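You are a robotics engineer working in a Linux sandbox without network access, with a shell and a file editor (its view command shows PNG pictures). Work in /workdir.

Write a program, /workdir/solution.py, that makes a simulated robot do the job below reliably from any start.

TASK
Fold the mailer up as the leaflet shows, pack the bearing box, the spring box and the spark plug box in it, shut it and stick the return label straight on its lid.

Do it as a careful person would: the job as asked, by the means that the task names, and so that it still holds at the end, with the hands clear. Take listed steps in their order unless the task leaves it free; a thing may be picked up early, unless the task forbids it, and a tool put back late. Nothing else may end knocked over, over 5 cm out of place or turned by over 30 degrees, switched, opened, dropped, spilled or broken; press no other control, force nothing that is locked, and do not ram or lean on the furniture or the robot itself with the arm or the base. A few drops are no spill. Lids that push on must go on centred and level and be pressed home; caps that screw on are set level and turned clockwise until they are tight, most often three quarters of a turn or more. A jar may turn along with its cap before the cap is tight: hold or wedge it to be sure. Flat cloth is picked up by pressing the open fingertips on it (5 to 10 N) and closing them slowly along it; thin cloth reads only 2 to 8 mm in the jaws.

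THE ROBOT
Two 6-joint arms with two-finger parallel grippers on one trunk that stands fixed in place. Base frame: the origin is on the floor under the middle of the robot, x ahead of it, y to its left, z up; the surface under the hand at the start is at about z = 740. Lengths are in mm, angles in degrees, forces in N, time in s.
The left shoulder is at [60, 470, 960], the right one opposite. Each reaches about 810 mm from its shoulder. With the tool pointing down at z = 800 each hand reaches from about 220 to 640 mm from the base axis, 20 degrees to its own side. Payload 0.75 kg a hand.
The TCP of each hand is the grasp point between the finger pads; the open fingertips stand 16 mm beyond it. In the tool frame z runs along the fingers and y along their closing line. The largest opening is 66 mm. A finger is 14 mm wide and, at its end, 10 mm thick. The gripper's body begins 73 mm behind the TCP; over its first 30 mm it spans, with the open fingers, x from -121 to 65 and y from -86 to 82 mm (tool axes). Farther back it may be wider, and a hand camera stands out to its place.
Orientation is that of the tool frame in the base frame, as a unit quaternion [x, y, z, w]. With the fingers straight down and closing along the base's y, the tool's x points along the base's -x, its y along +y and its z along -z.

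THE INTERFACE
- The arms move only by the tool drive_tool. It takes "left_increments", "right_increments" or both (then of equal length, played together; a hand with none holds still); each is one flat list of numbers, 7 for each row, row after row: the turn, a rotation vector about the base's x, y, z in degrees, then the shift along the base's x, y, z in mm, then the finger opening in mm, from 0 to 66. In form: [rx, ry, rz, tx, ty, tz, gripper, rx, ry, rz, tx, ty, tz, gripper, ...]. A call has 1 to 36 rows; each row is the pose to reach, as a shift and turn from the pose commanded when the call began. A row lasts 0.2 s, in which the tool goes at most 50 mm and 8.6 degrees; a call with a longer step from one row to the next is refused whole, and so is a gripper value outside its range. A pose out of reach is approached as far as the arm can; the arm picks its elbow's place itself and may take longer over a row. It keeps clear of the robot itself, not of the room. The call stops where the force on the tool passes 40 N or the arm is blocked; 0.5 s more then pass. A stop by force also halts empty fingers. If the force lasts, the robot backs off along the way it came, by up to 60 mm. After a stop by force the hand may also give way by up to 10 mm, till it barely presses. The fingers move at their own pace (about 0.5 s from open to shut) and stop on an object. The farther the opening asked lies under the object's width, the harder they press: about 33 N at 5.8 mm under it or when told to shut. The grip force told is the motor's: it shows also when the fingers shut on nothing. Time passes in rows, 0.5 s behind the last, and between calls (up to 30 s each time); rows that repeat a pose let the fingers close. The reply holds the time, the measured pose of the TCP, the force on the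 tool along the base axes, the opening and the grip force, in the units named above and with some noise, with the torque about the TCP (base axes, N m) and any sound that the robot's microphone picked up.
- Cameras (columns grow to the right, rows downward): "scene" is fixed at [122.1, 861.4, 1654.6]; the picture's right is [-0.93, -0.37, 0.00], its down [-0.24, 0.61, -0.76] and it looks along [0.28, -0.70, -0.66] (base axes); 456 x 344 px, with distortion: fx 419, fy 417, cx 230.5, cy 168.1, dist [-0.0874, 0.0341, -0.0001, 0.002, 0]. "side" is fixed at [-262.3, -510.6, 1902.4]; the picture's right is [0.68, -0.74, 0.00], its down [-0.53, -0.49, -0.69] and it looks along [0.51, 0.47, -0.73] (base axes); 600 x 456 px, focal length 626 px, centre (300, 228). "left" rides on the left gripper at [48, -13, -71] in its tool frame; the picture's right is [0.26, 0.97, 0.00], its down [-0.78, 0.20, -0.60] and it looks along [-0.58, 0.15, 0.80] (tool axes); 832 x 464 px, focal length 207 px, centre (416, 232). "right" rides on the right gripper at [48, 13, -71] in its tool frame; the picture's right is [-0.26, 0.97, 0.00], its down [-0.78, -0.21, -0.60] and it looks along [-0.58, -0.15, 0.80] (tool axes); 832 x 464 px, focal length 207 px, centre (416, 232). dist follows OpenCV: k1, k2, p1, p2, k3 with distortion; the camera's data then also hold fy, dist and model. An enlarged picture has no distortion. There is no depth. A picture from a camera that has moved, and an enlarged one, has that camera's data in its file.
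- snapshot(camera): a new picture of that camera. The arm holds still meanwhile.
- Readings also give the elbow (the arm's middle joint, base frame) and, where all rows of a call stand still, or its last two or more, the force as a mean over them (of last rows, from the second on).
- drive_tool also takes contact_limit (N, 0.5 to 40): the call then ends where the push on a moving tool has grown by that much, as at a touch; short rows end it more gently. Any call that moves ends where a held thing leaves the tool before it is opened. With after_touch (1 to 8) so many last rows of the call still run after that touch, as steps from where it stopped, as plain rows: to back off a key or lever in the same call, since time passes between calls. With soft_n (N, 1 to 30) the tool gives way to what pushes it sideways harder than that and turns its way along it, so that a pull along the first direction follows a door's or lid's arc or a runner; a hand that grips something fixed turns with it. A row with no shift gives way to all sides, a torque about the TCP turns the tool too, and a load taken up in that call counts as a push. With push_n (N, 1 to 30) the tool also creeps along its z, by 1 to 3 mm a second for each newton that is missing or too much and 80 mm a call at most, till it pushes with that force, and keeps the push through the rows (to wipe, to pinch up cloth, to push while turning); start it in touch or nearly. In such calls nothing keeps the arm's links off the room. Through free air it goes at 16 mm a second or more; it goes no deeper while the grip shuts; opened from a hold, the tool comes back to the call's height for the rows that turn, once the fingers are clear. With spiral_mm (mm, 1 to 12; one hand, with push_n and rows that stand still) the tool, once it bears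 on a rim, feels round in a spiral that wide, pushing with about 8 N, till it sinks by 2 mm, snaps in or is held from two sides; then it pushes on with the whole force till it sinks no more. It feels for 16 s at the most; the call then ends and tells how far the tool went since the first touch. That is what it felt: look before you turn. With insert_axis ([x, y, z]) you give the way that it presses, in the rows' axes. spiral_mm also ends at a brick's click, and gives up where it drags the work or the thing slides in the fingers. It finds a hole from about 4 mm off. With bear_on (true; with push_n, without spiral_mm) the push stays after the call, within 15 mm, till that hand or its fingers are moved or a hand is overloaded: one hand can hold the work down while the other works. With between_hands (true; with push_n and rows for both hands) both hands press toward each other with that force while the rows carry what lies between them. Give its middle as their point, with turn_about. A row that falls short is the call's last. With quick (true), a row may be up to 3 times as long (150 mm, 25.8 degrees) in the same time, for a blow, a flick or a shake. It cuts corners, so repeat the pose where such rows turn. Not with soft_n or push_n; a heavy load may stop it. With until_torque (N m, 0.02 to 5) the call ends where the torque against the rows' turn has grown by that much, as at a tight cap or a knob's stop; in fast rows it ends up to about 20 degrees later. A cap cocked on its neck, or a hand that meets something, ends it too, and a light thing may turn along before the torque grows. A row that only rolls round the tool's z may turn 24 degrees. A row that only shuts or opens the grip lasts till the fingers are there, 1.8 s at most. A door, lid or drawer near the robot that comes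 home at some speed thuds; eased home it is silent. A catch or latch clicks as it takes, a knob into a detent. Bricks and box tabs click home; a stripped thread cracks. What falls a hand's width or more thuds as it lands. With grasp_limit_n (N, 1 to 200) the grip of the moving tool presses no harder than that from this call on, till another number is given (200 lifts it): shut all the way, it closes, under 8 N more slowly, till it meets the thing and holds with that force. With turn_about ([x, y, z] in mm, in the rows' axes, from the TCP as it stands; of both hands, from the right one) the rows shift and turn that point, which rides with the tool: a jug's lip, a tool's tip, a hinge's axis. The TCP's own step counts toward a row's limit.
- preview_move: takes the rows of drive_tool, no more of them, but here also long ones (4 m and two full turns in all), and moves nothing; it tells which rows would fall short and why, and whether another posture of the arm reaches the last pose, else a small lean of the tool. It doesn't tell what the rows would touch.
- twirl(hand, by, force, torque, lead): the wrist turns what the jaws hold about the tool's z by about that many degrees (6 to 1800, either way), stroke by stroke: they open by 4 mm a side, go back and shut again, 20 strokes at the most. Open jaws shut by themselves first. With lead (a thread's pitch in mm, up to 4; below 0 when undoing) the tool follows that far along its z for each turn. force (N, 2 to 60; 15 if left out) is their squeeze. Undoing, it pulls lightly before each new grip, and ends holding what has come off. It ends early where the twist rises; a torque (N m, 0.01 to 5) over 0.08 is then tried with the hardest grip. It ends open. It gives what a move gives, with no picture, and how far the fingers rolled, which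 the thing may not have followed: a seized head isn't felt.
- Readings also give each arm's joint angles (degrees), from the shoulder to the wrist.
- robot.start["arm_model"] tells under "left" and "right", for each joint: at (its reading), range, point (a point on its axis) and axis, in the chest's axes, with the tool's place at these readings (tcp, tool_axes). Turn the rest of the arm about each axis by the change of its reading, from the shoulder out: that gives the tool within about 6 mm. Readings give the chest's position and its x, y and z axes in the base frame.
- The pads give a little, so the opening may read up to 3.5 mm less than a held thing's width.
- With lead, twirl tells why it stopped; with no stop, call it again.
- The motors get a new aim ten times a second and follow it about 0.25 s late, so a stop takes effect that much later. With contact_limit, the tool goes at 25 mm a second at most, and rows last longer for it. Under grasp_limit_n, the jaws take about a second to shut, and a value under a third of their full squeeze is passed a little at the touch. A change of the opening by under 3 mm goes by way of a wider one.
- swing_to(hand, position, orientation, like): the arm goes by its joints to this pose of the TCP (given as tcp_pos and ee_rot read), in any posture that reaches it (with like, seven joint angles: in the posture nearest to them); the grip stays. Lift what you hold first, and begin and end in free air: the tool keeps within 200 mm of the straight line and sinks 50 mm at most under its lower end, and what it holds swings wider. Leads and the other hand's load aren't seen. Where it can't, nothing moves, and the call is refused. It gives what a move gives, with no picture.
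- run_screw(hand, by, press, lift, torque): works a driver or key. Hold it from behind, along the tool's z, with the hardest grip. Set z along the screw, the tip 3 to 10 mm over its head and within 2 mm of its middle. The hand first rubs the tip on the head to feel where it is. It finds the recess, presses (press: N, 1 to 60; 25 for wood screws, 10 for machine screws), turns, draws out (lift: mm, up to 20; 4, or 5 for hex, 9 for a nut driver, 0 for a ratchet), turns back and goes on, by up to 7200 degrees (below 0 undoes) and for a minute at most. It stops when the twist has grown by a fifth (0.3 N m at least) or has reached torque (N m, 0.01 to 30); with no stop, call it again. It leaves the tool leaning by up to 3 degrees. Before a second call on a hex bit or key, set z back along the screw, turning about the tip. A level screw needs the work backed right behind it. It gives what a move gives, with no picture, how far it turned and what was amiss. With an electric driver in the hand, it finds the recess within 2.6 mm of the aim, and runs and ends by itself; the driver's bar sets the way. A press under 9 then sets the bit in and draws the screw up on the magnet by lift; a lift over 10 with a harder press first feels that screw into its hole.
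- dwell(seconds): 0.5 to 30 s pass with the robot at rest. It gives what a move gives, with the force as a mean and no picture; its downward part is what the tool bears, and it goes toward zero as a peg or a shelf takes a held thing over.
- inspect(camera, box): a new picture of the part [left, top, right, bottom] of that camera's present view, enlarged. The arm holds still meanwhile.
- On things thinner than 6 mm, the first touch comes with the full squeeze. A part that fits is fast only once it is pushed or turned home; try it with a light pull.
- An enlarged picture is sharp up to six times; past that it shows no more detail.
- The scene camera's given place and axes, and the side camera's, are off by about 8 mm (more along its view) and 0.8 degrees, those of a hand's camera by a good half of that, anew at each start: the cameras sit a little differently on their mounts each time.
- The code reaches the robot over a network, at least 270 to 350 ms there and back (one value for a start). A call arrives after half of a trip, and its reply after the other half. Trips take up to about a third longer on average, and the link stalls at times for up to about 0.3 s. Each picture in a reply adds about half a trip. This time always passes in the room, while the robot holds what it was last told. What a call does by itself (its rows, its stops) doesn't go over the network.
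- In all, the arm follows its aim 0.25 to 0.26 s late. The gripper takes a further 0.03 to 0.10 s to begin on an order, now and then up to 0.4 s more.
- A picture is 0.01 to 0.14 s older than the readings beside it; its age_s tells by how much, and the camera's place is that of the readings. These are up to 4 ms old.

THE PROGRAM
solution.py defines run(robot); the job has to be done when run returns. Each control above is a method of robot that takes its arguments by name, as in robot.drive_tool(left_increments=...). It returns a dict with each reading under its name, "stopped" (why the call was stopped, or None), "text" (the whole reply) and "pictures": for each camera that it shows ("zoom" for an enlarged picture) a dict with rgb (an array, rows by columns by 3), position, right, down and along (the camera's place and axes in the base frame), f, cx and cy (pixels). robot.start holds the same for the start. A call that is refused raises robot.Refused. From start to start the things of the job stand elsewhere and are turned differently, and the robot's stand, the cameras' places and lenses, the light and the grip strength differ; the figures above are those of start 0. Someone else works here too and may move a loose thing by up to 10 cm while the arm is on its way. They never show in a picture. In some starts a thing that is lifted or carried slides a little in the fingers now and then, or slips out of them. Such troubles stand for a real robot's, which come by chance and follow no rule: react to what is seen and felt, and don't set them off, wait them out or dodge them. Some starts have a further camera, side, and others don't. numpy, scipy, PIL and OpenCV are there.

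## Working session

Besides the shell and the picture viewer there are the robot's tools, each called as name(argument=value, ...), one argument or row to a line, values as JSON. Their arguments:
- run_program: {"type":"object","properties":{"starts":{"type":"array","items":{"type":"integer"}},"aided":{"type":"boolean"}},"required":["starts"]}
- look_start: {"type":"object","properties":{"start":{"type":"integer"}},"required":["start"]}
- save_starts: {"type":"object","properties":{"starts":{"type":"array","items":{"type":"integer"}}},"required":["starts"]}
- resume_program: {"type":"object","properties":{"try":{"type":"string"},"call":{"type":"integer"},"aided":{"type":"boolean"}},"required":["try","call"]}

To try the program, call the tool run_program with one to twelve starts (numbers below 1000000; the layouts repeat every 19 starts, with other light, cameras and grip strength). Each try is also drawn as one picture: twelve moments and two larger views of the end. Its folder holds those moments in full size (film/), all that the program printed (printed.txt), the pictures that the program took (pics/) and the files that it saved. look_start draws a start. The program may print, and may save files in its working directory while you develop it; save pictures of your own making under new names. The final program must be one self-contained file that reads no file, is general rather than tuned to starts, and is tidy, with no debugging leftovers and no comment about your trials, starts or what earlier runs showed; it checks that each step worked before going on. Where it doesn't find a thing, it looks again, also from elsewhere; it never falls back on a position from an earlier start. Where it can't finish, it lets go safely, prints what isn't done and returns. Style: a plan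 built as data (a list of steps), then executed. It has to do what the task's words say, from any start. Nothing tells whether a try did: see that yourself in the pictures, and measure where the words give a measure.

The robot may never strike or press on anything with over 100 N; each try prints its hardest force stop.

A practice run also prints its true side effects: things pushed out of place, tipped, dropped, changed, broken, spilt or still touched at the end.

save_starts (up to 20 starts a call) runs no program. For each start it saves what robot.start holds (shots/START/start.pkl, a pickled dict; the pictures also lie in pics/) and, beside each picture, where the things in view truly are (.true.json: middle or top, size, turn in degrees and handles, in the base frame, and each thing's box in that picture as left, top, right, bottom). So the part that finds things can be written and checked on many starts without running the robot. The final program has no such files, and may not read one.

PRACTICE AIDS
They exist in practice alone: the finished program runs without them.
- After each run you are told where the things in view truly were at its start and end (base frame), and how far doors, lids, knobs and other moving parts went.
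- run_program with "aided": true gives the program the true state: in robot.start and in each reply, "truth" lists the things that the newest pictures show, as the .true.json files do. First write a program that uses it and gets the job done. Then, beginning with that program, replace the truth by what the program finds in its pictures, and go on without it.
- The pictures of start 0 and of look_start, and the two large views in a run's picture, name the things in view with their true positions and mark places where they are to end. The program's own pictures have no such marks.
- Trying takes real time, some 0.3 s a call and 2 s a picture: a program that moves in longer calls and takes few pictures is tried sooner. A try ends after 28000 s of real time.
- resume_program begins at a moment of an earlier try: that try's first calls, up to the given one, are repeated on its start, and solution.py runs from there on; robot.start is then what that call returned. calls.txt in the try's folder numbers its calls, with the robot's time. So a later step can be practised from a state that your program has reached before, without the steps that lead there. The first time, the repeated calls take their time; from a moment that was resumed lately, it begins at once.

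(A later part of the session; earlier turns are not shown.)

```bash
cd /workdir; ls; wc -l s/*.py solution.py
```

```text
old
pics
runs
s
shots
solution.py
start0
w
   318 s/a_geo.py
   190 s/b_bot.py
   274 s/c_see.py
   115 s/c_watch.py
   307 s/d_fold.py
   175 s/e_pack.py
    57 s/f_label.py
    98 s/g_job.py
    84 s/x_dev.py
    98 s/x_dry.py
  1619 solution.py
  3335 total
```

```bash
cd /workdir; cat s/a_geo.py s/b_bot.py
```

```text
import copy
import functools
import itertools
import re

import cv2
import numpy as np
from scipy.ndimage import map_coordinates
from scipy.optimize import least_squares
from scipy.spatial import ConvexHull
from scipy.spatial.transform import Rotation

HANDS = ('left', 'right')
TABLE = 740.0
X, Y, Z = np.eye(3)


class Failed(Exception):
    """A step did not come off."""


# ---------------------------------------------------------------- geometry

def vec(*a):
    return np.array(a, float).ravel()


def unit(v):
    v = np.asarray(v, float)
    return v / np.linalg.norm(v)


def sind(a):
    return np.sin(np.radians(a))


def cosd(a):
    return np.cos(np.radians(a))


def wrap(a, period=360):
    return (a + period / 2) % period - period / 2


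def turn(rotvec):
    """Matrix of a rotation vector in degrees."""
    return cv2.Rodrigues(np.radians(np.asarray(rotvec, float)))[0]


def rotvec(R):
    return np.degrees(Rotation.from_matrix(R).as_rotvec())


def aim(body, camera):
    """Tool axes, from the way from fingertips to wrist and the side that the camera is on."""
    z = -unit(body)
    x = unit(vec(camera) - z * (z @ vec(camera)))
    return np.column_stack([x, np.cross(z, x), z])


def lean(x, y):
    """The direction that leans from the vertical by these angles toward x and y."""
    return unit([np.tan(np.radians(x)), np.tan(np.radians(y)), 1])


def polar(azimuth, elevation=0):
    return vec(cosd(elevation) * cosd(azimuth), cosd(elevation) * sind(azimuth), sind(elevation))


def slant(azimuth, elevation, roll, side=1):
    """Tool axes with the wrist that way from the fingertips and the camera below, or their mirror image."""
    return aim(polar(azimuth, elevation) * (side, 1, 1), -Z) @ turn(Z * roll * side)


class Frame:
    """A place and heading on the table."""

    def __init__(self, x=0, y=0, yaw=0, z=TABLE):
        self.origin, self.yaw, self.R = vec(x, y, z), yaw, turn(Z * yaw)

    def out(self, p):
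        return self.origin + np.asarray(p, float) @ self.R.T

    def into(self, p):
        return (np.asarray(p, float) - self.origin) @ self.R

    def moved(self, x=0, y=0, yaw=0, z=0):
        """The frame that lies at this place and heading in this one."""
        x, y, z = self.out((x, y, z))
        return Frame(x, y, self.yaw + yaw, z)


WORLD = Frame(z=0)


# ---------------------------------------------------------------- the arms

TIP, FINGER, FLANK = 16.0, 9.0, 0.27
SHOULDER = {'left': vec(60, 470, 960), 'right': vec(60, -470, 960)}
SENSE = {'left': vec(-1, 1, 1, -1, 1, -1), 'right': np.ones(6)}
UPPER_ARM, FOREARM, HAND = vec(59.55, 0, 300), 300.0, 199.8
Q_MIN = np.radians([-175, -104, 2, -175, -105, -175])
Q_MAX = np.radians([175, 70, 178, 175, 126, 175])
STIFFNESS = vec(180, 260, 500, 70, 280, 10)


def about_y(a):
    c, s = np.cos(a), np.sin(a)
    return np.array([[c, 0, s], [0, 1, 0], [-s, 0, c]])


def about_z(a):
    c, s = np.cos(a), np.sin(a)
    return np.array([[c, -s, 0], [s, c, 0], [0, 0, 1]])


def chain(hand, q):
    """TCP, tool axes, and a point and the direction of each joint's axis."""
    R0 = about_z(q[0])
    R1 = R0 @ about_y(q[1])
    R2 = R1 @ about_y(q[2])
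    R3 = R2 @ about_z(q[3])
    R4 = R3 @ about_y(q[4])
    R = R4 @ about_z(q[5])
    shoulder = SHOULDER[hand]
    elbow = shoulder + R1 @ UPPER_ARM
    wrist = elbow + R2[:, 2] * FOREARM
    points = np.array([shoulder, shoulder, elbow, wrist, wrist, wrist])
    axes = np.array([Z, R0[:, 1], R0[:, 1], R2[:, 2], R3[:, 1], R4[:, 2]])
    return wrist + R[:, 2] * HAND, R, points, axes


def forward(hand, q):
    return chain(hand, q)[:2]


def postures(hand, p, R):
    """The joint angles for a TCP pose with the wrist either way, the more natural first; none out of reach."""
    w = p - R[:, 2] * HAND - SHOULDER[hand]
    upper, crook = np.linalg.norm(UPPER_ARM), np.arctan2(UPPER_ARM[0], UPPER_ARM[2])
    c = (w @ w - upper ** 2 - FOREARM ** 2) / (2 * upper * FOREARM)
    if abs(c) > 1:
        return []
    waist, bend = np.arctan2(w[1], w[0]), np.arccos(c)
    shoulder = (np.arctan2(np.hypot(w[0], w[1]), w[2]) - crook
                - np.arctan2(FOREARM * np.sin(bend), upper + FOREARM * c))
    W = (about_z(waist) @ about_y(shoulder + bend + crook)).T @ R
    options = [vec(waist, shoulder, bend + crook, np.arctan2(s * W[1, 2], s * W[0, 2]),
                   s * np.arccos(np.clip(W[2, 2], -1, 1)), np.arctan2(s * W[2, 1], -s * W[2, 0]))
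               for s in (1, -1)]
    return sorted(options, key=lambda q: abs(q[3]) + 0.3 * abs(q[5]) + 9 * (leeway(q) < 5))


def inverse(hand, p, R, near=None):
    """Joint angles for a TCP pose, or None out of reach."""
    return min(postures(hand, p, R), key=lambda q: 0 if near is None else abs(q - near).sum(), default=None)


def leeway(q):
    """Degrees to the nearest joint limit or to the stretched elbow."""
    if q is None:
        return -1.0
    return np.degrees(min((q - Q_MIN).min(), (Q_MAX - q).min(), q[2] - np.radians(20)))


def droop(hand, q):
    """How far the joints sag under the arm's weight, and how far they trail for friction."""
    _, R, points, axes = chain(hand, q)
    shoulder, elbow, wrist = points[[0, 2, 3]]
    torque = np.zeros(6)
    for mass, centre, joint in ((0.79, shoulder + (elbow - shoulder) * 0.85, 1),
                                (0.32, elbow + (wrist - elbow) * 0.35, 2),
                                (0.41, elbow + (wrist - elbow) * 0.85, 3),
                                (0.115, wrist + R[:, 2] * 47, 4),
                                (0.65, wrist + R[:, 2] * 95 - R[:, 0] * 12, 5)):
        arm = centre - points[:joint + 1]
        torque[:joint + 1] += (axes[:joint + 1, 1] * arm[:, 0] - axes[:joint + 1, 0] * arm[:, 1]) * mass * 0.00981
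    sag = torque * vec(0, 0.18, 0.125, 1, 0.6, 2.8)
    play = vec(0.17, 0.43, 0.3, 0.25, 0.33, 0.2) + abs(torque) * vec(0, 0.095, 0.04, 0, 0, 0)
    return np.radians(sag), np.radians(play)


def give(hand, q, force):
    """How far beyond their place the joints are aimed for the fingertips to push with this force."""
    p, R, points, axes = chain(hand, q)
    return np.cross(axes, (p + R[:, 2] * TIP - points) / 1000) @ force / STIFFNESS


def block(x, y, z):
    return np.array(list(itertools.product(x, y, z)), float)


def gripper_parts(opening):
    """The corners of the gripper's convex parts, in tool axes from between the fingertips."""
    parts = []
    for s in (1, -1):
        parts.append(np.vstack([block((-w, w), (s * (opening / 2 + a), s * (opening / 2 + b)), [-d])
                                for d, w, a, b in ((0, 6.5, 0, 9), (30, 16, 0, 17), (66, 28, 4, 28), (89, 28, 4, 28))]))
    return parts + [block((-25, 25), (-86, 86), (-120, -89)), block((25, 68), (-28, 28), (-115, -82)),
                    block((-121, -25), (-25, 25), (-155, -102)), block((-35, 35), (-42, 42), (-240, -120))]


GRIPPER = np.vstack(gripper_parts(30))


def faces(corners):
    return np.unique(ConvexHull(corners).equations.round(5), axis=0)


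def distance(points, bodies):
    """How near the points come to these convex bodies, at the least."""
    return min((points @ planes[:, :3].T + planes[:, 3]).max(1).min() for planes in map(faces, bodies))


def filled(parts):
    """Points all over these convex parts."""
    return np.vstack([np.linspace(a, b, int(np.linalg.norm(b - a) / 15) + 2)
                      for part in parts for a, b in itertools.combinations(part, 2)])


@functools.cache
def gripper_points(opening):
    return filled(gripper_parts(opening))


def gripper_at(hand, q):
    p, R = forward(hand, q)
    return p + (GRIPPER + Z * TIP) @ R.T


def lowest(hand, q):
    corners = gripper_at(hand, q)
    return corners[corners[:, 2].argmin()]


def raised(hand, q, floor):
    """These joint angles, with the shoulder lifted till the gripper is no lower than the floor."""
    for _ in range(3):
        p = lowest(hand, q)
        q = q - np.eye(6)[1] * max(floor - p[2], 0) / max((p - SHOULDER[hand]) @ about_z(q[0])[:, 0], 250)
    return q


# ---------------------------------------------------------------- the mailer

def mirrored(half):
    return list(half) + [(-x, y) for x, y in half[::-1]]


def make_panels():
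    """name: (parent, point on the hinge, the way it points when flat, outline), in the flat blank."""
    notch = [(0.01, -109), (5, -110.3), (9, -114), (10.5, -119.5)]
    panels = {
        'base': (None, (0, 0), (0, 1), mirrored([(103.3, -56.5), (103.3, 56.5)])),
        'front': ('base', (0, -56.5), (0, -1), mirrored(notch + [(100, -119.5), (100, -56.5)])),
        'back': ('base', (0, 56.5), (0, 1), mirrored([(100, 56.5), (100, 119.5)])),
        'lid': ('back', (0, 119.5), (0, 1), mirrored([(92, 119.5), (92, 229.5)])),
        'tuck': ('lid', (0, 229.5), (0, 1),
                 mirrored([(87, 229.5), (87, 265), (84, 275), (77, 282.5), (66.5, 285.5)])),
    }
    ear = [(100, 60), (148.5, 60), (151.5, 63), (151.5, 101.5), (127, 115), (100, 117.5)]
    edge = [(173.1, -53.5), (233, -50.5), (233, -40), (236, -38), (236, -20), (233, -18)]
    side = {
        'outer': ('base', 103.3, [(103.3, -57.5), (166.2, -57.5), (166.2, 57.5), (103.3, 57.5)]),
        'top': ('outer', 166.2, [(166.2, -53.5), (173.1, -53.5), (173.1, 53.5), (166.2, 53.5)]),
        'inner': ('top', 173.1, edge + [(x, -y) for x, y in edge[::-1]]),
        'front ear': ('front', 100, [(x, -y) for x, y in ear[::-1]]),
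        'back ear': ('back', 100, ear),
        'wing': ('lid', 92, [(92, 122.5), (100, 122.5), (110, 127), (122, 136), (135, 152), (145, 168),
                             (145, 203), (92, 222)]),
    }
    for hand, s in SIDE.items():
        for name, (parent, x, outline) in side.items():
            panels[f'{hand} {name}'] = (f'{hand} {parent}' if parent in side else parent, (s * x, 0), (s, 0),
                                        [(s * a, b) for a, b in outline[::s]])
    return {name: (parent, vec(*at, CARD / 2), vec(*way, 0), np.array([(*p, CARD / 2) for p in outline]))
            for name, (parent, at, way, outline) in panels.items()}


CARD = 3.0
SIDE = {'left': -1, 'right': 1}
OTHER = {'left': 'right', 'right': 'left'}
PANELS = make_panels()


def fold_up(angles):
    """For each panel the rotation and shift from the flat blank, in the mailer's frame."""
    placed = {'base': (np.eye(3), np.zeros(3))}
    for name, (parent, at, way, _) in PANELS.items():
        if parent:
            R0, t0 = placed[parent]
            R = turn(vec(way[1], -way[0], 0) * angles.get(name, 0))
            placed[name] = R0 @ R, t0 + R0 @ (at - R @ at)
    return placed


def pave(outline, step):
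    """Points along a flat outline and over its inside."""
    rim = [a + (b - a) * t for a, b in zip(outline, np.roll(outline, -1, 0))
           for t in np.linspace(0, 1, int(np.linalg.norm(b - a) / step) + 1, endpoint=False)]
    low, high, flat = outline.min(0), outline.max(0), outline[:, :2].astype(np.float32)
    return np.array(rim + [(x, y, low[2]) for x in np.arange(low[0], high[0], step) for y in np.arange(low[1], high[1], step)
                           if cv2.pointPolygonTest(flat, (float(x), float(y)), False) > 0])


FACES = {name: pave(outline, 2) - Z * CARD / 2 for name, (*_, outline) in PANELS.items()}
SHUT_FINGERS = faces(np.vstack(gripper_parts(0)[:2]))


def stand_off(p, R, points, way):
    """How far along `way` the shut fingers at p must move to just touch these points."""
    depth = (points - p) @ R @ SHUT_FINGERS[:, :3].T + SHUT_FINGERS[:, 3]
    rate = SHUT_FINGERS[:, :3] @ (way @ R)
    rate = np.where(abs(rate) < 1e-6, 1e-6, rate)
    enter = np.where(rate > 0, depth / rate, -np.inf).max(1)
    leave = np.where(rate < 0, depth / rate, np.inf).min(1)
    return leave[leave > enter].max()


# ---------------------------------------------------------------- moving

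class Key:
    """A pose to pass through, in the frame of the move.

    p: where the point `at` (tool axes, from between the fingertips) goes; R: tool axes; grip: the opening;
    push: the force that the fingertips exert; rows: how long it takes; swing: go there by the joints.
    """

    def __init__(self, p=None, R=None, grip=None, push=(0, 0, 0), rows=None, at=(0, 0, 0), swing=False):
        self.p, self.R, self.grip, self.push = p, R, grip, vec(push)
        self.rows, self.at, self.swing = rows, vec(at), swing


class Arm:
    """What is known of one arm: the errors of its readings, and what it was last told."""

    def __init__(self, hand):
        self.hand, self.offset, self.trail = hand, np.zeros(6), np.zeros(6)
        self.command = self.q = self.push = self.grip = self.adrift = None

    def read(self, reply):
        """The joint angles as the motors read them."""
        h = self.hand
        near = np.radians(np.delete(reply[h + '_joint angles'], 2)) * SENSE[h]
        q = inverse(h, vec(reply[h + '_tcp_pos']), Rotation.from_quat(reply[h + '_ee_rot']).as_matrix(), near)
        return near if q is None else q

    def tips(self, q=None):
        """The point between the fingertips and the tool axes; by default where they were last sent."""
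        p, R = forward(self.hand, self.q if q is None else q)
        return p + R[:, 2] * TIP, R

    def ease(self, frame, keys, q):
        """The least leeway of the joints on the way from q through these keys."""
        try:
            return min(leeway(q), *(leeway(row[0]) for row in self.route(frame, [Key(), *keys], q)))
        except Failed:
            return -1

    def route(self, frame, keys, q=None, count=None):
        """Joint angles, push and opening for each row through these keys, or through the first few of them."""
        h, q, push, grip, rows = self.hand, self.q if q is None else q, self.push, self.grip, []
        for i, key in enumerate(keys[:count]):
            p0, R0 = self.tips(q)
            R1 = R0 if key.R is None else frame.R @ key.R
            p1 = p0 if key.p is None else frame.out(key.p) - R1 @ key.at
            push1, grip1, q0 = frame.R @ key.push, grip if key.grip is None else key.grip, q
            if key.swing:
                q1 = max(postures(h, p1 - R1[:, 2] * TIP, R1), default=None,
                         key=lambda q: min(self.ease(frame, keys[i + 1:], q), 12))
                if leeway(q1) < 0:
                    raise Failed(f'the {h} hand cannot reach {np.round(p1)}')
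                n = key.rows or int(np.degrees(abs(q1 - q0) * vec(0.25, 0.25, 0.2, 0.14, 0.16, 0.13)).max() * 1.3) + 2
            else:
                spin = rotvec(R1 @ R0.T)
                n = key.rows or int(max(np.linalg.norm(p1 - p0) / 25, np.linalg.norm(spin) / 5)) + 1
            for t in np.arange(1, n + 1) / n:
                if key.swing:
                    q = raised(h, q0 + (q1 - q0) * t, lowest(h, q0)[2] * (1 - t) + lowest(h, q1)[2] * t)
                else:
                    R = turn(spin * t) @ R0
                    near, q = q, inverse(h, p0 + (p1 - p0) * t - R[:, 2] * TIP, R, q)
                    if leeway(q) < 0 or abs(q - near).max() > 1:
                        raise Failed(f'the {h} hand cannot go straight to {np.round(p1)}')
                rows.append((q, push + (push1 - push) * t, grip + (grip1 - grip) * t if key.rows else grip1))
            push, grip = push1, grip1
        return rows

    def advance(self, q, push, grip):
        """The pose and opening to command so that the soft joints come to rest at q."""
        h = self.hand
        load = give(h, q, push)
        self.trail = np.clip(self.trail + np.degrees(q + load - self.q - give(h, q, self.push)) / 0.08, -1, 1)
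        self.q, self.push, self.grip = q, push, grip
        sag, play = droop(h, q)
        return (*forward(h, q - self.offset - sag + play * self.trail + load), grip)


class Motion:
    """Both arms, driven in true coordinates."""

    def __init__(self, robot):
        self.robot, self.reply = robot, robot.start
        self.arms = {h: Arm(h) for h in HANDS}

    def anchor(self, hand):
        """Make the command known by aiming the arm at where it stands."""
        arm = self.arms[hand]
        q = arm.read(self.reply)
        p, R = arm.command = forward(hand, q - droop(hand, q)[0])
        try:
            self.reply = self.robot.swing_to(hand=hand, position=list(p), orientation=list(Rotation.from_matrix(R).as_quat()),
                                             like=self.reply[hand + '_joint angles'])
            arm.adrift = False
        except self.robot.Refused:
            arm.adrift = True
        return q

    def settle(self, hand):
        """Start afresh from where the arm stands."""
        arm = self.arms[hand]
        arm.q, arm.push, arm.trail = self.anchor(hand) + arm.offset, np.zeros(3), np.zeros(6)
        if arm.grip is None:
            arm.grip = float(np.clip(self.reply[hand + '_opening'], 0, 66))

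    def verify(self, hand):
        """In free air: start afresh if the arm is not where it was sent."""
        arm = self.arms[hand]
        q = arm.read(self.reply) + arm.offset
        if arm.adrift or np.linalg.norm(arm.tips(q)[0] - arm.tips()[0]) > 6 or abs(q - arm.q).max() > 0.3:
            self.settle(hand)

    def measured(self, hand):
        arm = self.arms[hand]
        return arm.tips(arm.read(self.reply) + arm.offset)

    def bodies(self, hand):
        """The convex parts of the gripper and the arm, where the readings put them."""
        p, R, joints, _ = chain(hand, self.arms[hand].read(self.reply))
        cube = block(*[(-42, 42)] * 3)
        return ([p + (part + Z * TIP) @ R.T for part in gripper_parts(self.opening(hand))]
                + [np.vstack([joints[i] + cube, joints[i + 1] + cube]) for i in (1, 2)])

    def opening(self, hand):
        return self.reply[hand + '_opening']

    def can(self, hand, frame, keys):
        try:
            return bool(self.arms[hand].route(frame, keys))
        except Failed:
            return False

    def go(self, frame, keys, carrying=False):
        """Play the keys of one hand or both together. After an opening swing, make sure of where the arm has got to."""
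        routes = {h: self.arms[h].route(frame, k) for h, k in keys.items()}
        swings = {h: self.arms[h].route(frame, k, count=1) for h, k in keys.items() if k[0].swing}
        if swings:
            self.play(swings, carrying)
            for h in swings:
                self.verify(h)
            routes = {h: self.arms[h].route(frame, k[k[0].swing:]) for h, k in keys.items() if k[k[0].swing:]}
        if routes:
            self.play(routes, carrying)

    def play(self, routes, carrying):
        """Unless carrying, what leaves the jaws is no reason to stop."""
        rows = [{h: self.arms[h].advance(*r[min(i, len(r) - 1)]) for h, r in routes.items()}
                for i in range(max(map(len, routes.values())))]
        while rows:
            rows = self.paced(rows)
            count = -(-len(rows) // -(-len(rows) // 36))
            why = self.send(rows[:count])
            if why and not carrying and 'left the tool' in why:
                count = int(re.search(r'row (\d+)', why)[1]) - 1
                idle = {h: (*arm.command, arm.grip) for h, arm in self.arms.items()}
                rows = [{**idle, **row} for row in rows]
                for h in HANDS:
                    self.anchor(h)
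            elif why:
                for h in HANDS:
                    self.settle(h)
                raise Failed(why)
            rows = rows[count:]

    def paced(self, rows):
        """The rows, with more put in wherever a step would be too long."""
        last, paced = {h: self.arms[h].command for h in rows[0]}, []
        for row in rows:
            steps = {h: (p - last[h][0], rotvec(R @ last[h][1].T)) for h, (p, R, _) in row.items()}
            n = int(max(max(np.linalg.norm(d) / 49, np.linalg.norm(r) / 8.5) for d, r in steps.values())) + 1
            paced += [{h: (last[h][0] + d * t, turn(r * t) @ last[h][1], row[h][2]) for h, (d, r) in steps.items()}
                      for t in np.arange(1, n + 1) / n]
            last = row
        return paced

    def send(self, rows):
        """One call; tells why it ended early, if it did."""
        increments = {}
        for h in rows[0]:
            p0, R0 = self.arms[h].command
            increments[h + '_increments'] = [float(v) for p, R, grip in (row[h] for row in rows)
                                             for v in (*rotvec(R @ R0.T), *(p - p0), grip)]
            self.arms[h].command = rows[-1][h][:2]
        self.reply = self.robot.drive_tool(**increments)
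        return self.reply['stopped'] or next((line for line in self.reply['text'].splitlines() if 'out of reach' in line), None)

    def wait(self, seconds):
        self.reply = self.robot.dwell(seconds=seconds)
```

```bash
cd /workdir; cat s/c_see.py s/c_watch.py
```

```text
# ---------------------------------------------------------------- seeing

PLATFORM = block((-150, 178), (-620, 620), (770, 835))
ARM_ERRORS = vec([1.5] * 6 + [0.45] * 3 + [3] * 3 + [0.5])


def ramp(x, low, high):
    """From -1 at low to 1 at high."""
    return np.clip((2 * x - low - high) / (high - low), -1, 1)


def polygon(uv):
    return (np.clip(uv, -2e4, 2e4) * 16).round().astype(np.int32)


class View:
    """A picture, its camera's true place as far as that is known, and how like each kind of thing its pixels are."""

    def __init__(self, picture):
        self.R = np.column_stack([picture['right'], picture['down'], picture['along']])
        self.position, self.f, self.centre = vec(picture['position']), picture['f'], vec(picture['cx'], picture['cy']) - 0.5
        rgb = picture['rgb'].astype(np.float32)
        grey = np.median(rgb[abs(rgb.sum(2) - 210) < 130], axis=0)
        rgb *= (grey.mean() / grey).astype(np.float32)
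        self.card = np.sqrt(np.maximum(rgb[..., 0] - 0.7 * rgb[..., 2], 0) + 10)
        red, green, blue = cv2.split(cv2.GaussianBlur(rgb, (0, 0), 0.7))
        total = red + green + blue + 20
        warm, leafy = (red - blue) / total, (2 * green - red - blue) / total
        self.like = {'mailer': np.minimum(ramp(warm, 0.04, 0.1), ramp(leafy, 0.11, 0.07)),
                     'bearing box': ramp(warm, -0.07, -0.14),
                     'spring box': np.minimum(ramp(leafy, 0.05, 0.11), ramp(warm, 0.1, 0.06)),
                     'spark plug box': np.minimum(ramp(leafy, 0.055, 0.1), ramp(warm, 0.06, 0.11)),
                     'paper': np.minimum(ramp(total / grey.sum(), 1.7, 2.2), ramp(abs(warm), 0.09, 0.05))}
        self.clear, self.swell = np.ones(total.shape, np.uint8), 0.0

    def moved(self, change):
        """The same picture from a camera that is turned and shifted a little."""
        view = copy.copy(self)
        view.R, view.position = turn(change[:3]) @ self.R, self.position + change[3:]
        return view

    def depth(self, points):
        return (points - self.position) @ self.R[:, 2]

    def project(self, points):
        local = (points - self.position) @ self.R
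        return local[..., :2] / np.maximum(local[..., 2:], 1) * self.f + self.centre

    def outline(self, corners):
        """The outline in the picture of a convex body, as far as it lies before the camera."""
        depth = self.depth(corners) - 5
        ahead, behind, a, b = corners[depth > 0], corners[depth <= 0], depth[depth > 0], depth[depth <= 0]
        cut = ahead[:, None] + (behind - ahead[:, None]) * (a[:, None] / (a[:, None] - b))[..., None]
        return cv2.convexHull(polygon(self.project(np.vstack([ahead, cut.reshape(-1, 3)])))) if len(ahead) else None

    def hide(self, bodies):
        """Leave out what lies behind these convex bodies."""
        for outline in map(self.outline, bodies):
            if outline is not None:
                cv2.fillConvexPoly(self.clear, outline, 0, shift=4)
        self.clear = cv2.erode(self.clear, np.ones((9, 9), np.uint8))

    def evidence(self, thing):
        return self.like[thing] * self.clear

    def sample(self, image, uv):
        return cv2.remap(image, uv.astype(np.float32), None, cv2.INTER_LINEAR)


def plan_view(views, thing, z, corner, cells, cell):
    """How like the thing each spot of the level z looks, from -1 to 1; columns run along x and rows along y."""
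    x, y = np.meshgrid(*(c + np.arange(n) * cell for c, n in zip(corner, cells)))
    pixels = [view.project(np.dstack([x, y, x * 0 + z])) for view in views]
    seen = sum(view.sample(view.evidence(thing), uv) for view, uv in zip(views, pixels))
    return (seen / (0.2 + sum(view.sample(view.clear, uv) for view, uv in zip(views, pixels)))).astype(np.float32)


def search(views, thing, z, inside, outside, region, yaws, cell=4):
    """Where on the level z a flat shape fits best, and how well (up to 1).

    The thing is to be seen within the outlines `inside`, and not in the rest of those `outside`.
    """
    size = int(np.linalg.norm(np.vstack(outside)[:, :2], axis=1).max() / cell) + 2
    (x0, x1), (y0, y1) = region
    plan = plan_view(views, thing, z, vec(x0, y0) - size * cell, vec(x1 - x0, y1 - y0) // cell + 2 * size + 1, cell)
    best = None, -1
    for yaw in yaws:
        shape = np.zeros((2 * size + 1,) * 2, np.float32)
        for value, outlines in ((-1, outside), (1, inside)):
            for outline in outlines:
                cv2.fillPoly(shape, [polygon((outline @ turn(Z * yaw).T)[:, :2] / cell + size)], value, shift=4)
        shape /= np.where(shape > 0, (shape > 0).sum(), (shape < 0).sum()) * 2
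        _, score, _, (column, row) = cv2.minMaxLoc(cv2.matchTemplate(plan, shape, cv2.TM_CCORR))
        if score > best[1]:
            best = Frame(x0 + column * cell, y0 + row * cell, yaw), score
    return best


def measure(views, thing, body, place):
    """Fit the outline of a convex body that lies near this place; also tells the share of its outline that is seen."""
    for reach in (12, 8, 5, 4):
        edges, steps = [], np.linspace(-reach, reach, 25)
        for view in views:
            ring = ConvexHull(view.project(place.out(body))).vertices
            points = np.vstack([np.linspace(a, b, 13)[1:-1] for a, b in zip(body[ring], body[np.roll(ring, -1)])])
            uv = view.project(place.out(points))
            ahead = np.repeat(uv[1::11] - uv[::11], 11, 0)
            normal = ahead[:, ::-1] * (1, -1) / np.linalg.norm(ahead, axis=1, keepdims=True)
            seen = view.sample(view.evidence(thing), uv[:, None] + normal[:, None] * steps[:, None])
            found = (seen[:, :6].mean(1) > 0.3) & (seen[:, -3:].mean(1) < -0.3)
            edges.append((points, uv + normal * seen.mean(1)[:, None] * reach, normal, found))

        def errors(x):
            return np.concatenate([(((view.project(place.moved(*x[:3]).out(points)) - uv) * normal).sum(1) + x[3]) * found
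                                   for view, (points, uv, normal, found) in zip(views, edges)] + [x * (0.02, 0.02, 0.02, 0.3)])
        fit = least_squares(errors, np.zeros(4), loss='cauchy', f_scale=reach / 6)
        place = place.moved(*fit.x[:3])
    return place, np.mean((abs(fit.fun[:-4]) < 2) & np.concatenate([e[-1] for e in edges]))


def rectangle(length, width):
    return np.array([(x * length / 2, y * width / 2, 0) for x, y in ((-1, -1), (1, -1), (1, 1), (-1, 1))])


def grown(outline, margin):
    """A convex outline round this one, about `margin` away."""
    points = (outline[:, None] + np.array([polar(a) for a in range(0, 360, 30)]) * margin).reshape(-1, 3)
    return points[ConvexHull(points[:, :2]).vertices]


def make_rim():
    """Samples along all panels' edges: their panel, place, outward direction, and the hinge that they lie on, or 0."""
    rim = []
    for i, (*_, outline) in enumerate(PANELS.values()):
        for a, b in zip(outline, np.roll(outline, -1, 0)):
            out, n = unit(np.cross(b - a, Z)), int(np.linalg.norm(b - a) / 6)
            for p in (a + (b - a) * (k + 0.5) / n for k in range(n)):
                beyond = panel_at(p[:2] + out[:2] * 1.5)
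                rim.append((i, p, out, max(i, beyond) if beyond >= 0 else 0))
    return [np.array(column) for column in zip(*rim)]


def panel_at(xy):
    column, row = np.moveaxis(np.clip(xy + 300.5, 0, 599).astype(int), -1, 0)
    return BLANK[row, column]


OUTLINES = [outline for *_, outline in PANELS.values()]
BLANK = np.full((600, 600), -1, np.int16)
for number, panel_outline in enumerate(OUTLINES):
    cv2.fillPoly(BLANK, [polygon(panel_outline[:, :2] + 300)], number, shift=4)
RIM_PANEL, RIM_POINT, RIM_OUT, RIM_HINGE = make_rim()


class Shape:
    """The mailer at a place, with its hinges at these angles."""

    def __init__(self, place, angles):
        placed = fold_up(angles).values()
        self.place, self.angles = place, angles
        self.R, self.shift = place.R @ np.array([R for R, _ in placed]), place.out([t for _, t in placed])

    def points(self, panels, flat):
        return np.einsum('nij,nj->ni', self.R[panels], flat) + self.shift[panels]

    def eyes(self, view):
        """The camera's place in each panel's flat frame."""
        return np.einsum('ki,kij->kj', view.position - self.shift, self.R)

    def cast(self, view, points):
        """How far beyond each point the line of sight to it first meets the mailer."""
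        eyes, rays = self.eyes(view)[:, None], (points - view.position) @ self.R
        part = (CARD / 2 - eyes[..., 2]) / (rays[..., 2] + 1e-9)
        met = panel_at(eyes[..., :2] + rays[..., :2] * part[..., None]) == np.arange(len(PANELS))[:, None]
        return (np.where(met & (part > 0), part, np.inf).min(0) - 1) * np.linalg.norm(rays[0], axis=1)

    def rim(self, view):
        """The edges in sight: panel, flat place, pixel, outward direction there, length, and whether card lies beyond."""
        inside = (self.eyes(view)[:, 2] > CARD / 2)[RIM_PANEL]
        bent = np.array([self.angles.get(name, 0) > 25 for name in PANELS])
        flat = RIM_POINT + np.outer(inside - 0.5, Z * CARD)
        points = self.points(RIM_PANEL, flat)
        uv = view.project(points)
        seen = ((RIM_HINGE == 0) | (bent[RIM_HINGE] & ~inside)) & (view.sample(view.clear, uv[None])[0] > 0)
        seen[seen] = self.cast(view, points[seen]) > -2.5
        panels, flat, uv, out = RIM_PANEL[seen], flat[seen], uv[seen], RIM_OUT[seen]
        ahead = view.project(self.points(panels, flat + np.cross(Z, out))) - uv
        length = np.linalg.norm(ahead, axis=1) + 1e-9
        normal = ahead[:, ::-1] * (-1, 1) * ((inside[seen] * 2 - 1) / length)[:, None]
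        depth = view.depth(points[seen])[:, None]
        beyond = view.position + np.column_stack([(uv + normal * 4 - view.centre) / view.f, np.ones(len(uv))]) * depth @ view.R.T
        return panels, flat, uv, normal, length, np.isfinite(self.cast(view, beyond))


def contrast(view, uv, normal, on_card, reach):
    """How strongly the picture shows an edge at each step along these normals."""
    steps = np.linspace(-reach, reach, 25)
    image = view.card if reach < 8 else cv2.blur(view.card, (int(reach / 8) * 2 + 1,) * 2)
    at, across = uv[:, None] + normal[:, None] * steps[:, None], normal[:, None] * max(0.9, reach / 10)
    drop = view.sample(image, at - across) - view.sample(image, at + across)
    return steps, np.where(on_card[:, None], abs(drop), drop) * view.sample(view.clear, at)


def find_edges(view, shape, reach):
    """For edges of the shape: panel, flat place, where the picture shows them, their normal there, and a weight."""
    panels, flat, uv, normal, length, on_card = shape.rim(view)
    if not len(uv):
        return panels, flat, uv, normal, length
    steps, drop = contrast(view, uv, normal, on_card, reach)
    k = (drop * np.exp(-0.7 * (steps / reach) ** 2))[:, 1:-1].argmax(1) + 1
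    a, b, c = (drop[np.arange(len(k)), k + i] for i in (-1, 0, 1))
    offset = steps[k] + np.clip((a - c) / np.minimum(a - 2 * b + c, -1e-6), -1, 1) * reach / 24
    weight = np.clip(b / 1.5 - 0.2, 0, 1) * np.minimum(length, 1) * np.where(on_card, 0.4, 1)
    return panels, flat, uv + normal * offset[:, None], normal, weight


def align(model, sigma, reaches):
    """Fit a model's numbers, zero with these deviations, to the edges. The model gives a shape and views for them.

    Returns the numbers, how uncertain they remain, and for each view the share of edges that it shows in their places.
    """
    x = np.zeros(len(sigma))
    for reach in reaches:
        shape, views = model(x)
        edges = [find_edges(view, shape, reach) for view in views]

        def errors(x):
            shape, views = model(x)
            return np.concatenate([((view.project(shape.points(panels, flat)) - uv) * normal).sum(1) + view.swell
                                   for view, (panels, flat, uv, normal, _) in zip(views, edges)])
        error, weight, scale = errors(x), np.concatenate([e[-1] for e in edges]), max(0.5, reach / 4)
        slope = np.column_stack([(errors(x + d) - error) / 0.01 for d in np.eye(len(x)) * 0.01])
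        step = x * 0
        for _ in range(5):
            weighted = slope.T * (weight / 6 / (scale ** 2 + (error + slope @ step) ** 2))
            spread = np.linalg.inv(weighted @ slope + np.diag(sigma ** -2.0))
            step = -spread @ (weighted @ error + x / sigma ** 2)
        x = x + step
    hits = np.split((abs(errors(x)) < 1) & (weight > 0), np.cumsum([len(e[-1]) for e in edges])[:-1])
    return x, np.sqrt(np.diag(spread)), np.array([(h.sum() + 5) / (len(h) + 10) for h in hits])


class Shot(View):
    """A hand camera's picture, with the robot's own parts left out."""

    def __init__(self, motion, hand):
        super().__init__(motion.robot.snapshot(camera=hand)['pictures'][hand])
        self.hand, self.q = hand, motion.arms[hand].read(motion.reply)
        p, R = forward(hand, self.q)
        self.mount = R.T @ self.R, (self.position - p) @ R
        self.hide(motion.bodies(hand)[:2] + motion.bodies(OTHER[hand]) + [PLATFORM])

    def corrected(self, errors):
        """The picture's true place, given the errors of the joints (6) and of the camera's mount (6), and its blur."""
        view, (p, R) = copy.copy(self), forward(self.hand, self.q + np.radians(errors[:6]))
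        view.R, view.position = R @ turn(errors[6:9]) @ self.mount[0], p + R @ (self.mount[1] + errors[9:12])
        view.swell = errors[12]
        return view


def calibrate(shots):
    """From many pictures of the flat blank: its place, and the errors of both arms and their cameras."""
    rough, score = search(shots, 'mailer', TABLE, OUTLINES, [grown(outline, 30) for outline in OUTLINES],
                          ((180, 600), (-280, 250)), range(0, 360, 5), 8)

    def model(x):
        errors = dict(zip(HANDS, x[3:].reshape(2, -1)))
        return Shape(rough.moved(*x[:3]), {}), [shot.corrected(errors[shot.hand]) for shot in shots]
    x, _, hits = align(model, np.r_[30, 30, 8, ARM_ERRORS, ARM_ERRORS], (40, 28, 20, 14, 10, 7, 5, 3, 2, 2))
    if score < 0.3 or np.median(hits) < 0.7:
        raise Failed('the flat mailer is not to be seen')
    return rough.moved(*x[:3]), dict(zip(HANDS, x[3:].reshape(2, -1)))


# ---------------------------------------------------------------- keeping track of things

BOXES = {'bearing box': (54, 54, 19), 'spring box': (75, 46, 18), 'spark plug box': (88, 24, 22)}
LABEL, FEEDER_TOP = rectangle(70, 80), 75.0
FEEDER = [block((-61, 61), (-19, 103), (-FEEDER_TOP, 0)), block((-35, 35), (-41, 0), (-FEEDER_TOP, 0))]
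LEAFLET = np.vstack([block((-215, 215), (-3, 195), [0]), block((-215, 215), [132], [268])])
FAR_EYES = [(340, 260, 360, -90), (500, 300, 260, -40), (420, 290, 280, 165), (510, 270, 260, 70)]
NEAR_EYES = [(265, 30, 290, -95), (250, 30, 285, 136), (290, 135, 320, 20), (260, 75, 305, -40)]


def box_body(name):
    length, width, height = BOXES[name]
    return block((-length / 2, length / 2), (-width / 2, width / 2), (0, height))


def gaze(hand, x, y, height, roll, target=(375, 0)):
    """Put the camera here and point it at a spot on the table; y counts toward the hand's own side."""
    out = -SIDE[hand]
    eye = vec(x, out * y, TABLE + height)
    R = aim(eye - (target[0], out * target[1], TABLE), polar(out * roll)) @ turn(Y * 14)
    return Key(eye - R @ vec(48, -out * 13, -87), R, 66, swing=True)


class Watching:
    """What is known of the things on the table, and how it is brought up to date.

    Poses on the mailer are in its frame: x to its right, y toward the lid, z up from the table.
    """

    def __init__(self, motion):
        self.m, self.errors = motion, None
        self.mailer = self.label = self.leaflet = None
        self.angles, self.boxes, self.views = dict.fromkeys(list(PANELS)[1:], 0.0), {}, []
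        self.held, self.fresh = None, False

    def go(self, frame=None, carrying=False, **keys):
        self.fresh = False
        self.m.go(frame or self.mailer, keys, carrying)

    def where(self, hand):
        p, R = self.m.arms[hand].tips()
        return self.mailer.into(p), self.mailer.R.T @ R

    def shoot(self, *hands):
        self.m.wait(0.5)
        shots = [Shot(self.m, hand) for hand in hands]
        return [shot.corrected(self.errors[shot.hand]) for shot in shots] if self.errors else shots

    def shoot_from(self, **eyes):
        self.go(WORLD, **{hand: [gaze(hand, *eye)] for hand, eye in eyes.items()})
        return self.shoot(*eyes)

    def overview(self):
        eye = 400, 330, 420, 180, (480, 250)
        return self.shoot_from(left=eye, right=eye)

    def survey(self):
        """Look at the flat blank from all round, which also shows the errors of the arms' readings; find the rest."""
        self.errors = None
        shots = self.overview()
        for left, right in [*zip(FAR_EYES, NEAR_EYES), *zip(NEAR_EYES[::-1], FAR_EYES[::-1]), (FAR_EYES[0],) * 2]:
            shots += self.shoot_from(left=left, right=right)
        self.mailer, self.errors = calibrate(shots)
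        for hand, arm in self.m.arms.items():
            arm.offset = np.radians(self.errors[hand][:6])
            self.m.settle(hand)
        views = [shot.corrected(self.errors[shot.hand]) for shot in shots]
        self.leaflet, score = search(views, 'paper', TABLE, [rectangle(420, 16) + Y * 8], [rectangle(480, 40) - Y * 4],
                                     ((520, 900), (-250, 350)), range(-112, -67, 2))
        if score < 0.4:
            raise Failed('the leaflet is not to be seen')
        self.find_label(views)
        for name in BOXES:
            self.find_box(name, views)

    def find_label(self, views):
        place, score = search(views, 'paper', TABLE + FEEDER_TOP, [LABEL], [grown(LABEL, 20)],
                              ((230, 760), (-600, -150)), range(-156, -22, 4))
        if score < 0.35:
            raise Failed('the label is not to be seen')
        self.label = measure(views, 'paper', LABEL, place.moved(z=FEEDER_TOP))[0]

    def find_box(self, name, views):
        length, width, height = BOXES[name]
        outline = rectangle(length, width)
        place, score = search(views, name, TABLE + height * 0.8, [outline], [grown(outline, 20)],
                              ((170, 850), (-450, 700)), range(0, 180, 6))
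        if score < 0.3:
            raise Failed(f'the {name} is not to be seen')
        self.boxes[name], seen = measure(views, name, box_body(name), place)
        return seen

    def room(self, hand, p, R, opening=0, others=()):
        """How far a hand with its fingertips at p is from the limits of its joints and from what stands about."""
        reach = leeway(inverse(hand, p - R[:, 2] * TIP, R))
        about = [self.leaflet.out(LEAFLET), *map(self.label.out, FEEDER), PLATFORM + (10, 0, 10), *others]
        return reach if reach < 0 else min(reach, distance(p + gripper_points(opening) @ R.T, about))

    def parked(self, hand):
        """Clear of the mailer, with the camera on it."""
        s, square = SIDE[hand], turn(Z * (-90 - self.mailer.yaw))
        return Key(square @ (s * 215, -55, 245), square @ aim(lean(s * 24, -8), X * s + Y * 0.2), 66, swing=True)

    def free_hands(self):
        return [hand for hand in HANDS if not self.held or self.held[0] != hand]

    def look(self, hinges=()):
        """Park the free hands and see where the mailer is and how it is folded; these hinges may be at any angle."""
        hands = self.free_hands()
        self.go(**{hand: [self.parked(hand)] for hand in hands})
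        self.views = self.shoot(*hands)
        self.track(hinges)
        self.fresh = True
```

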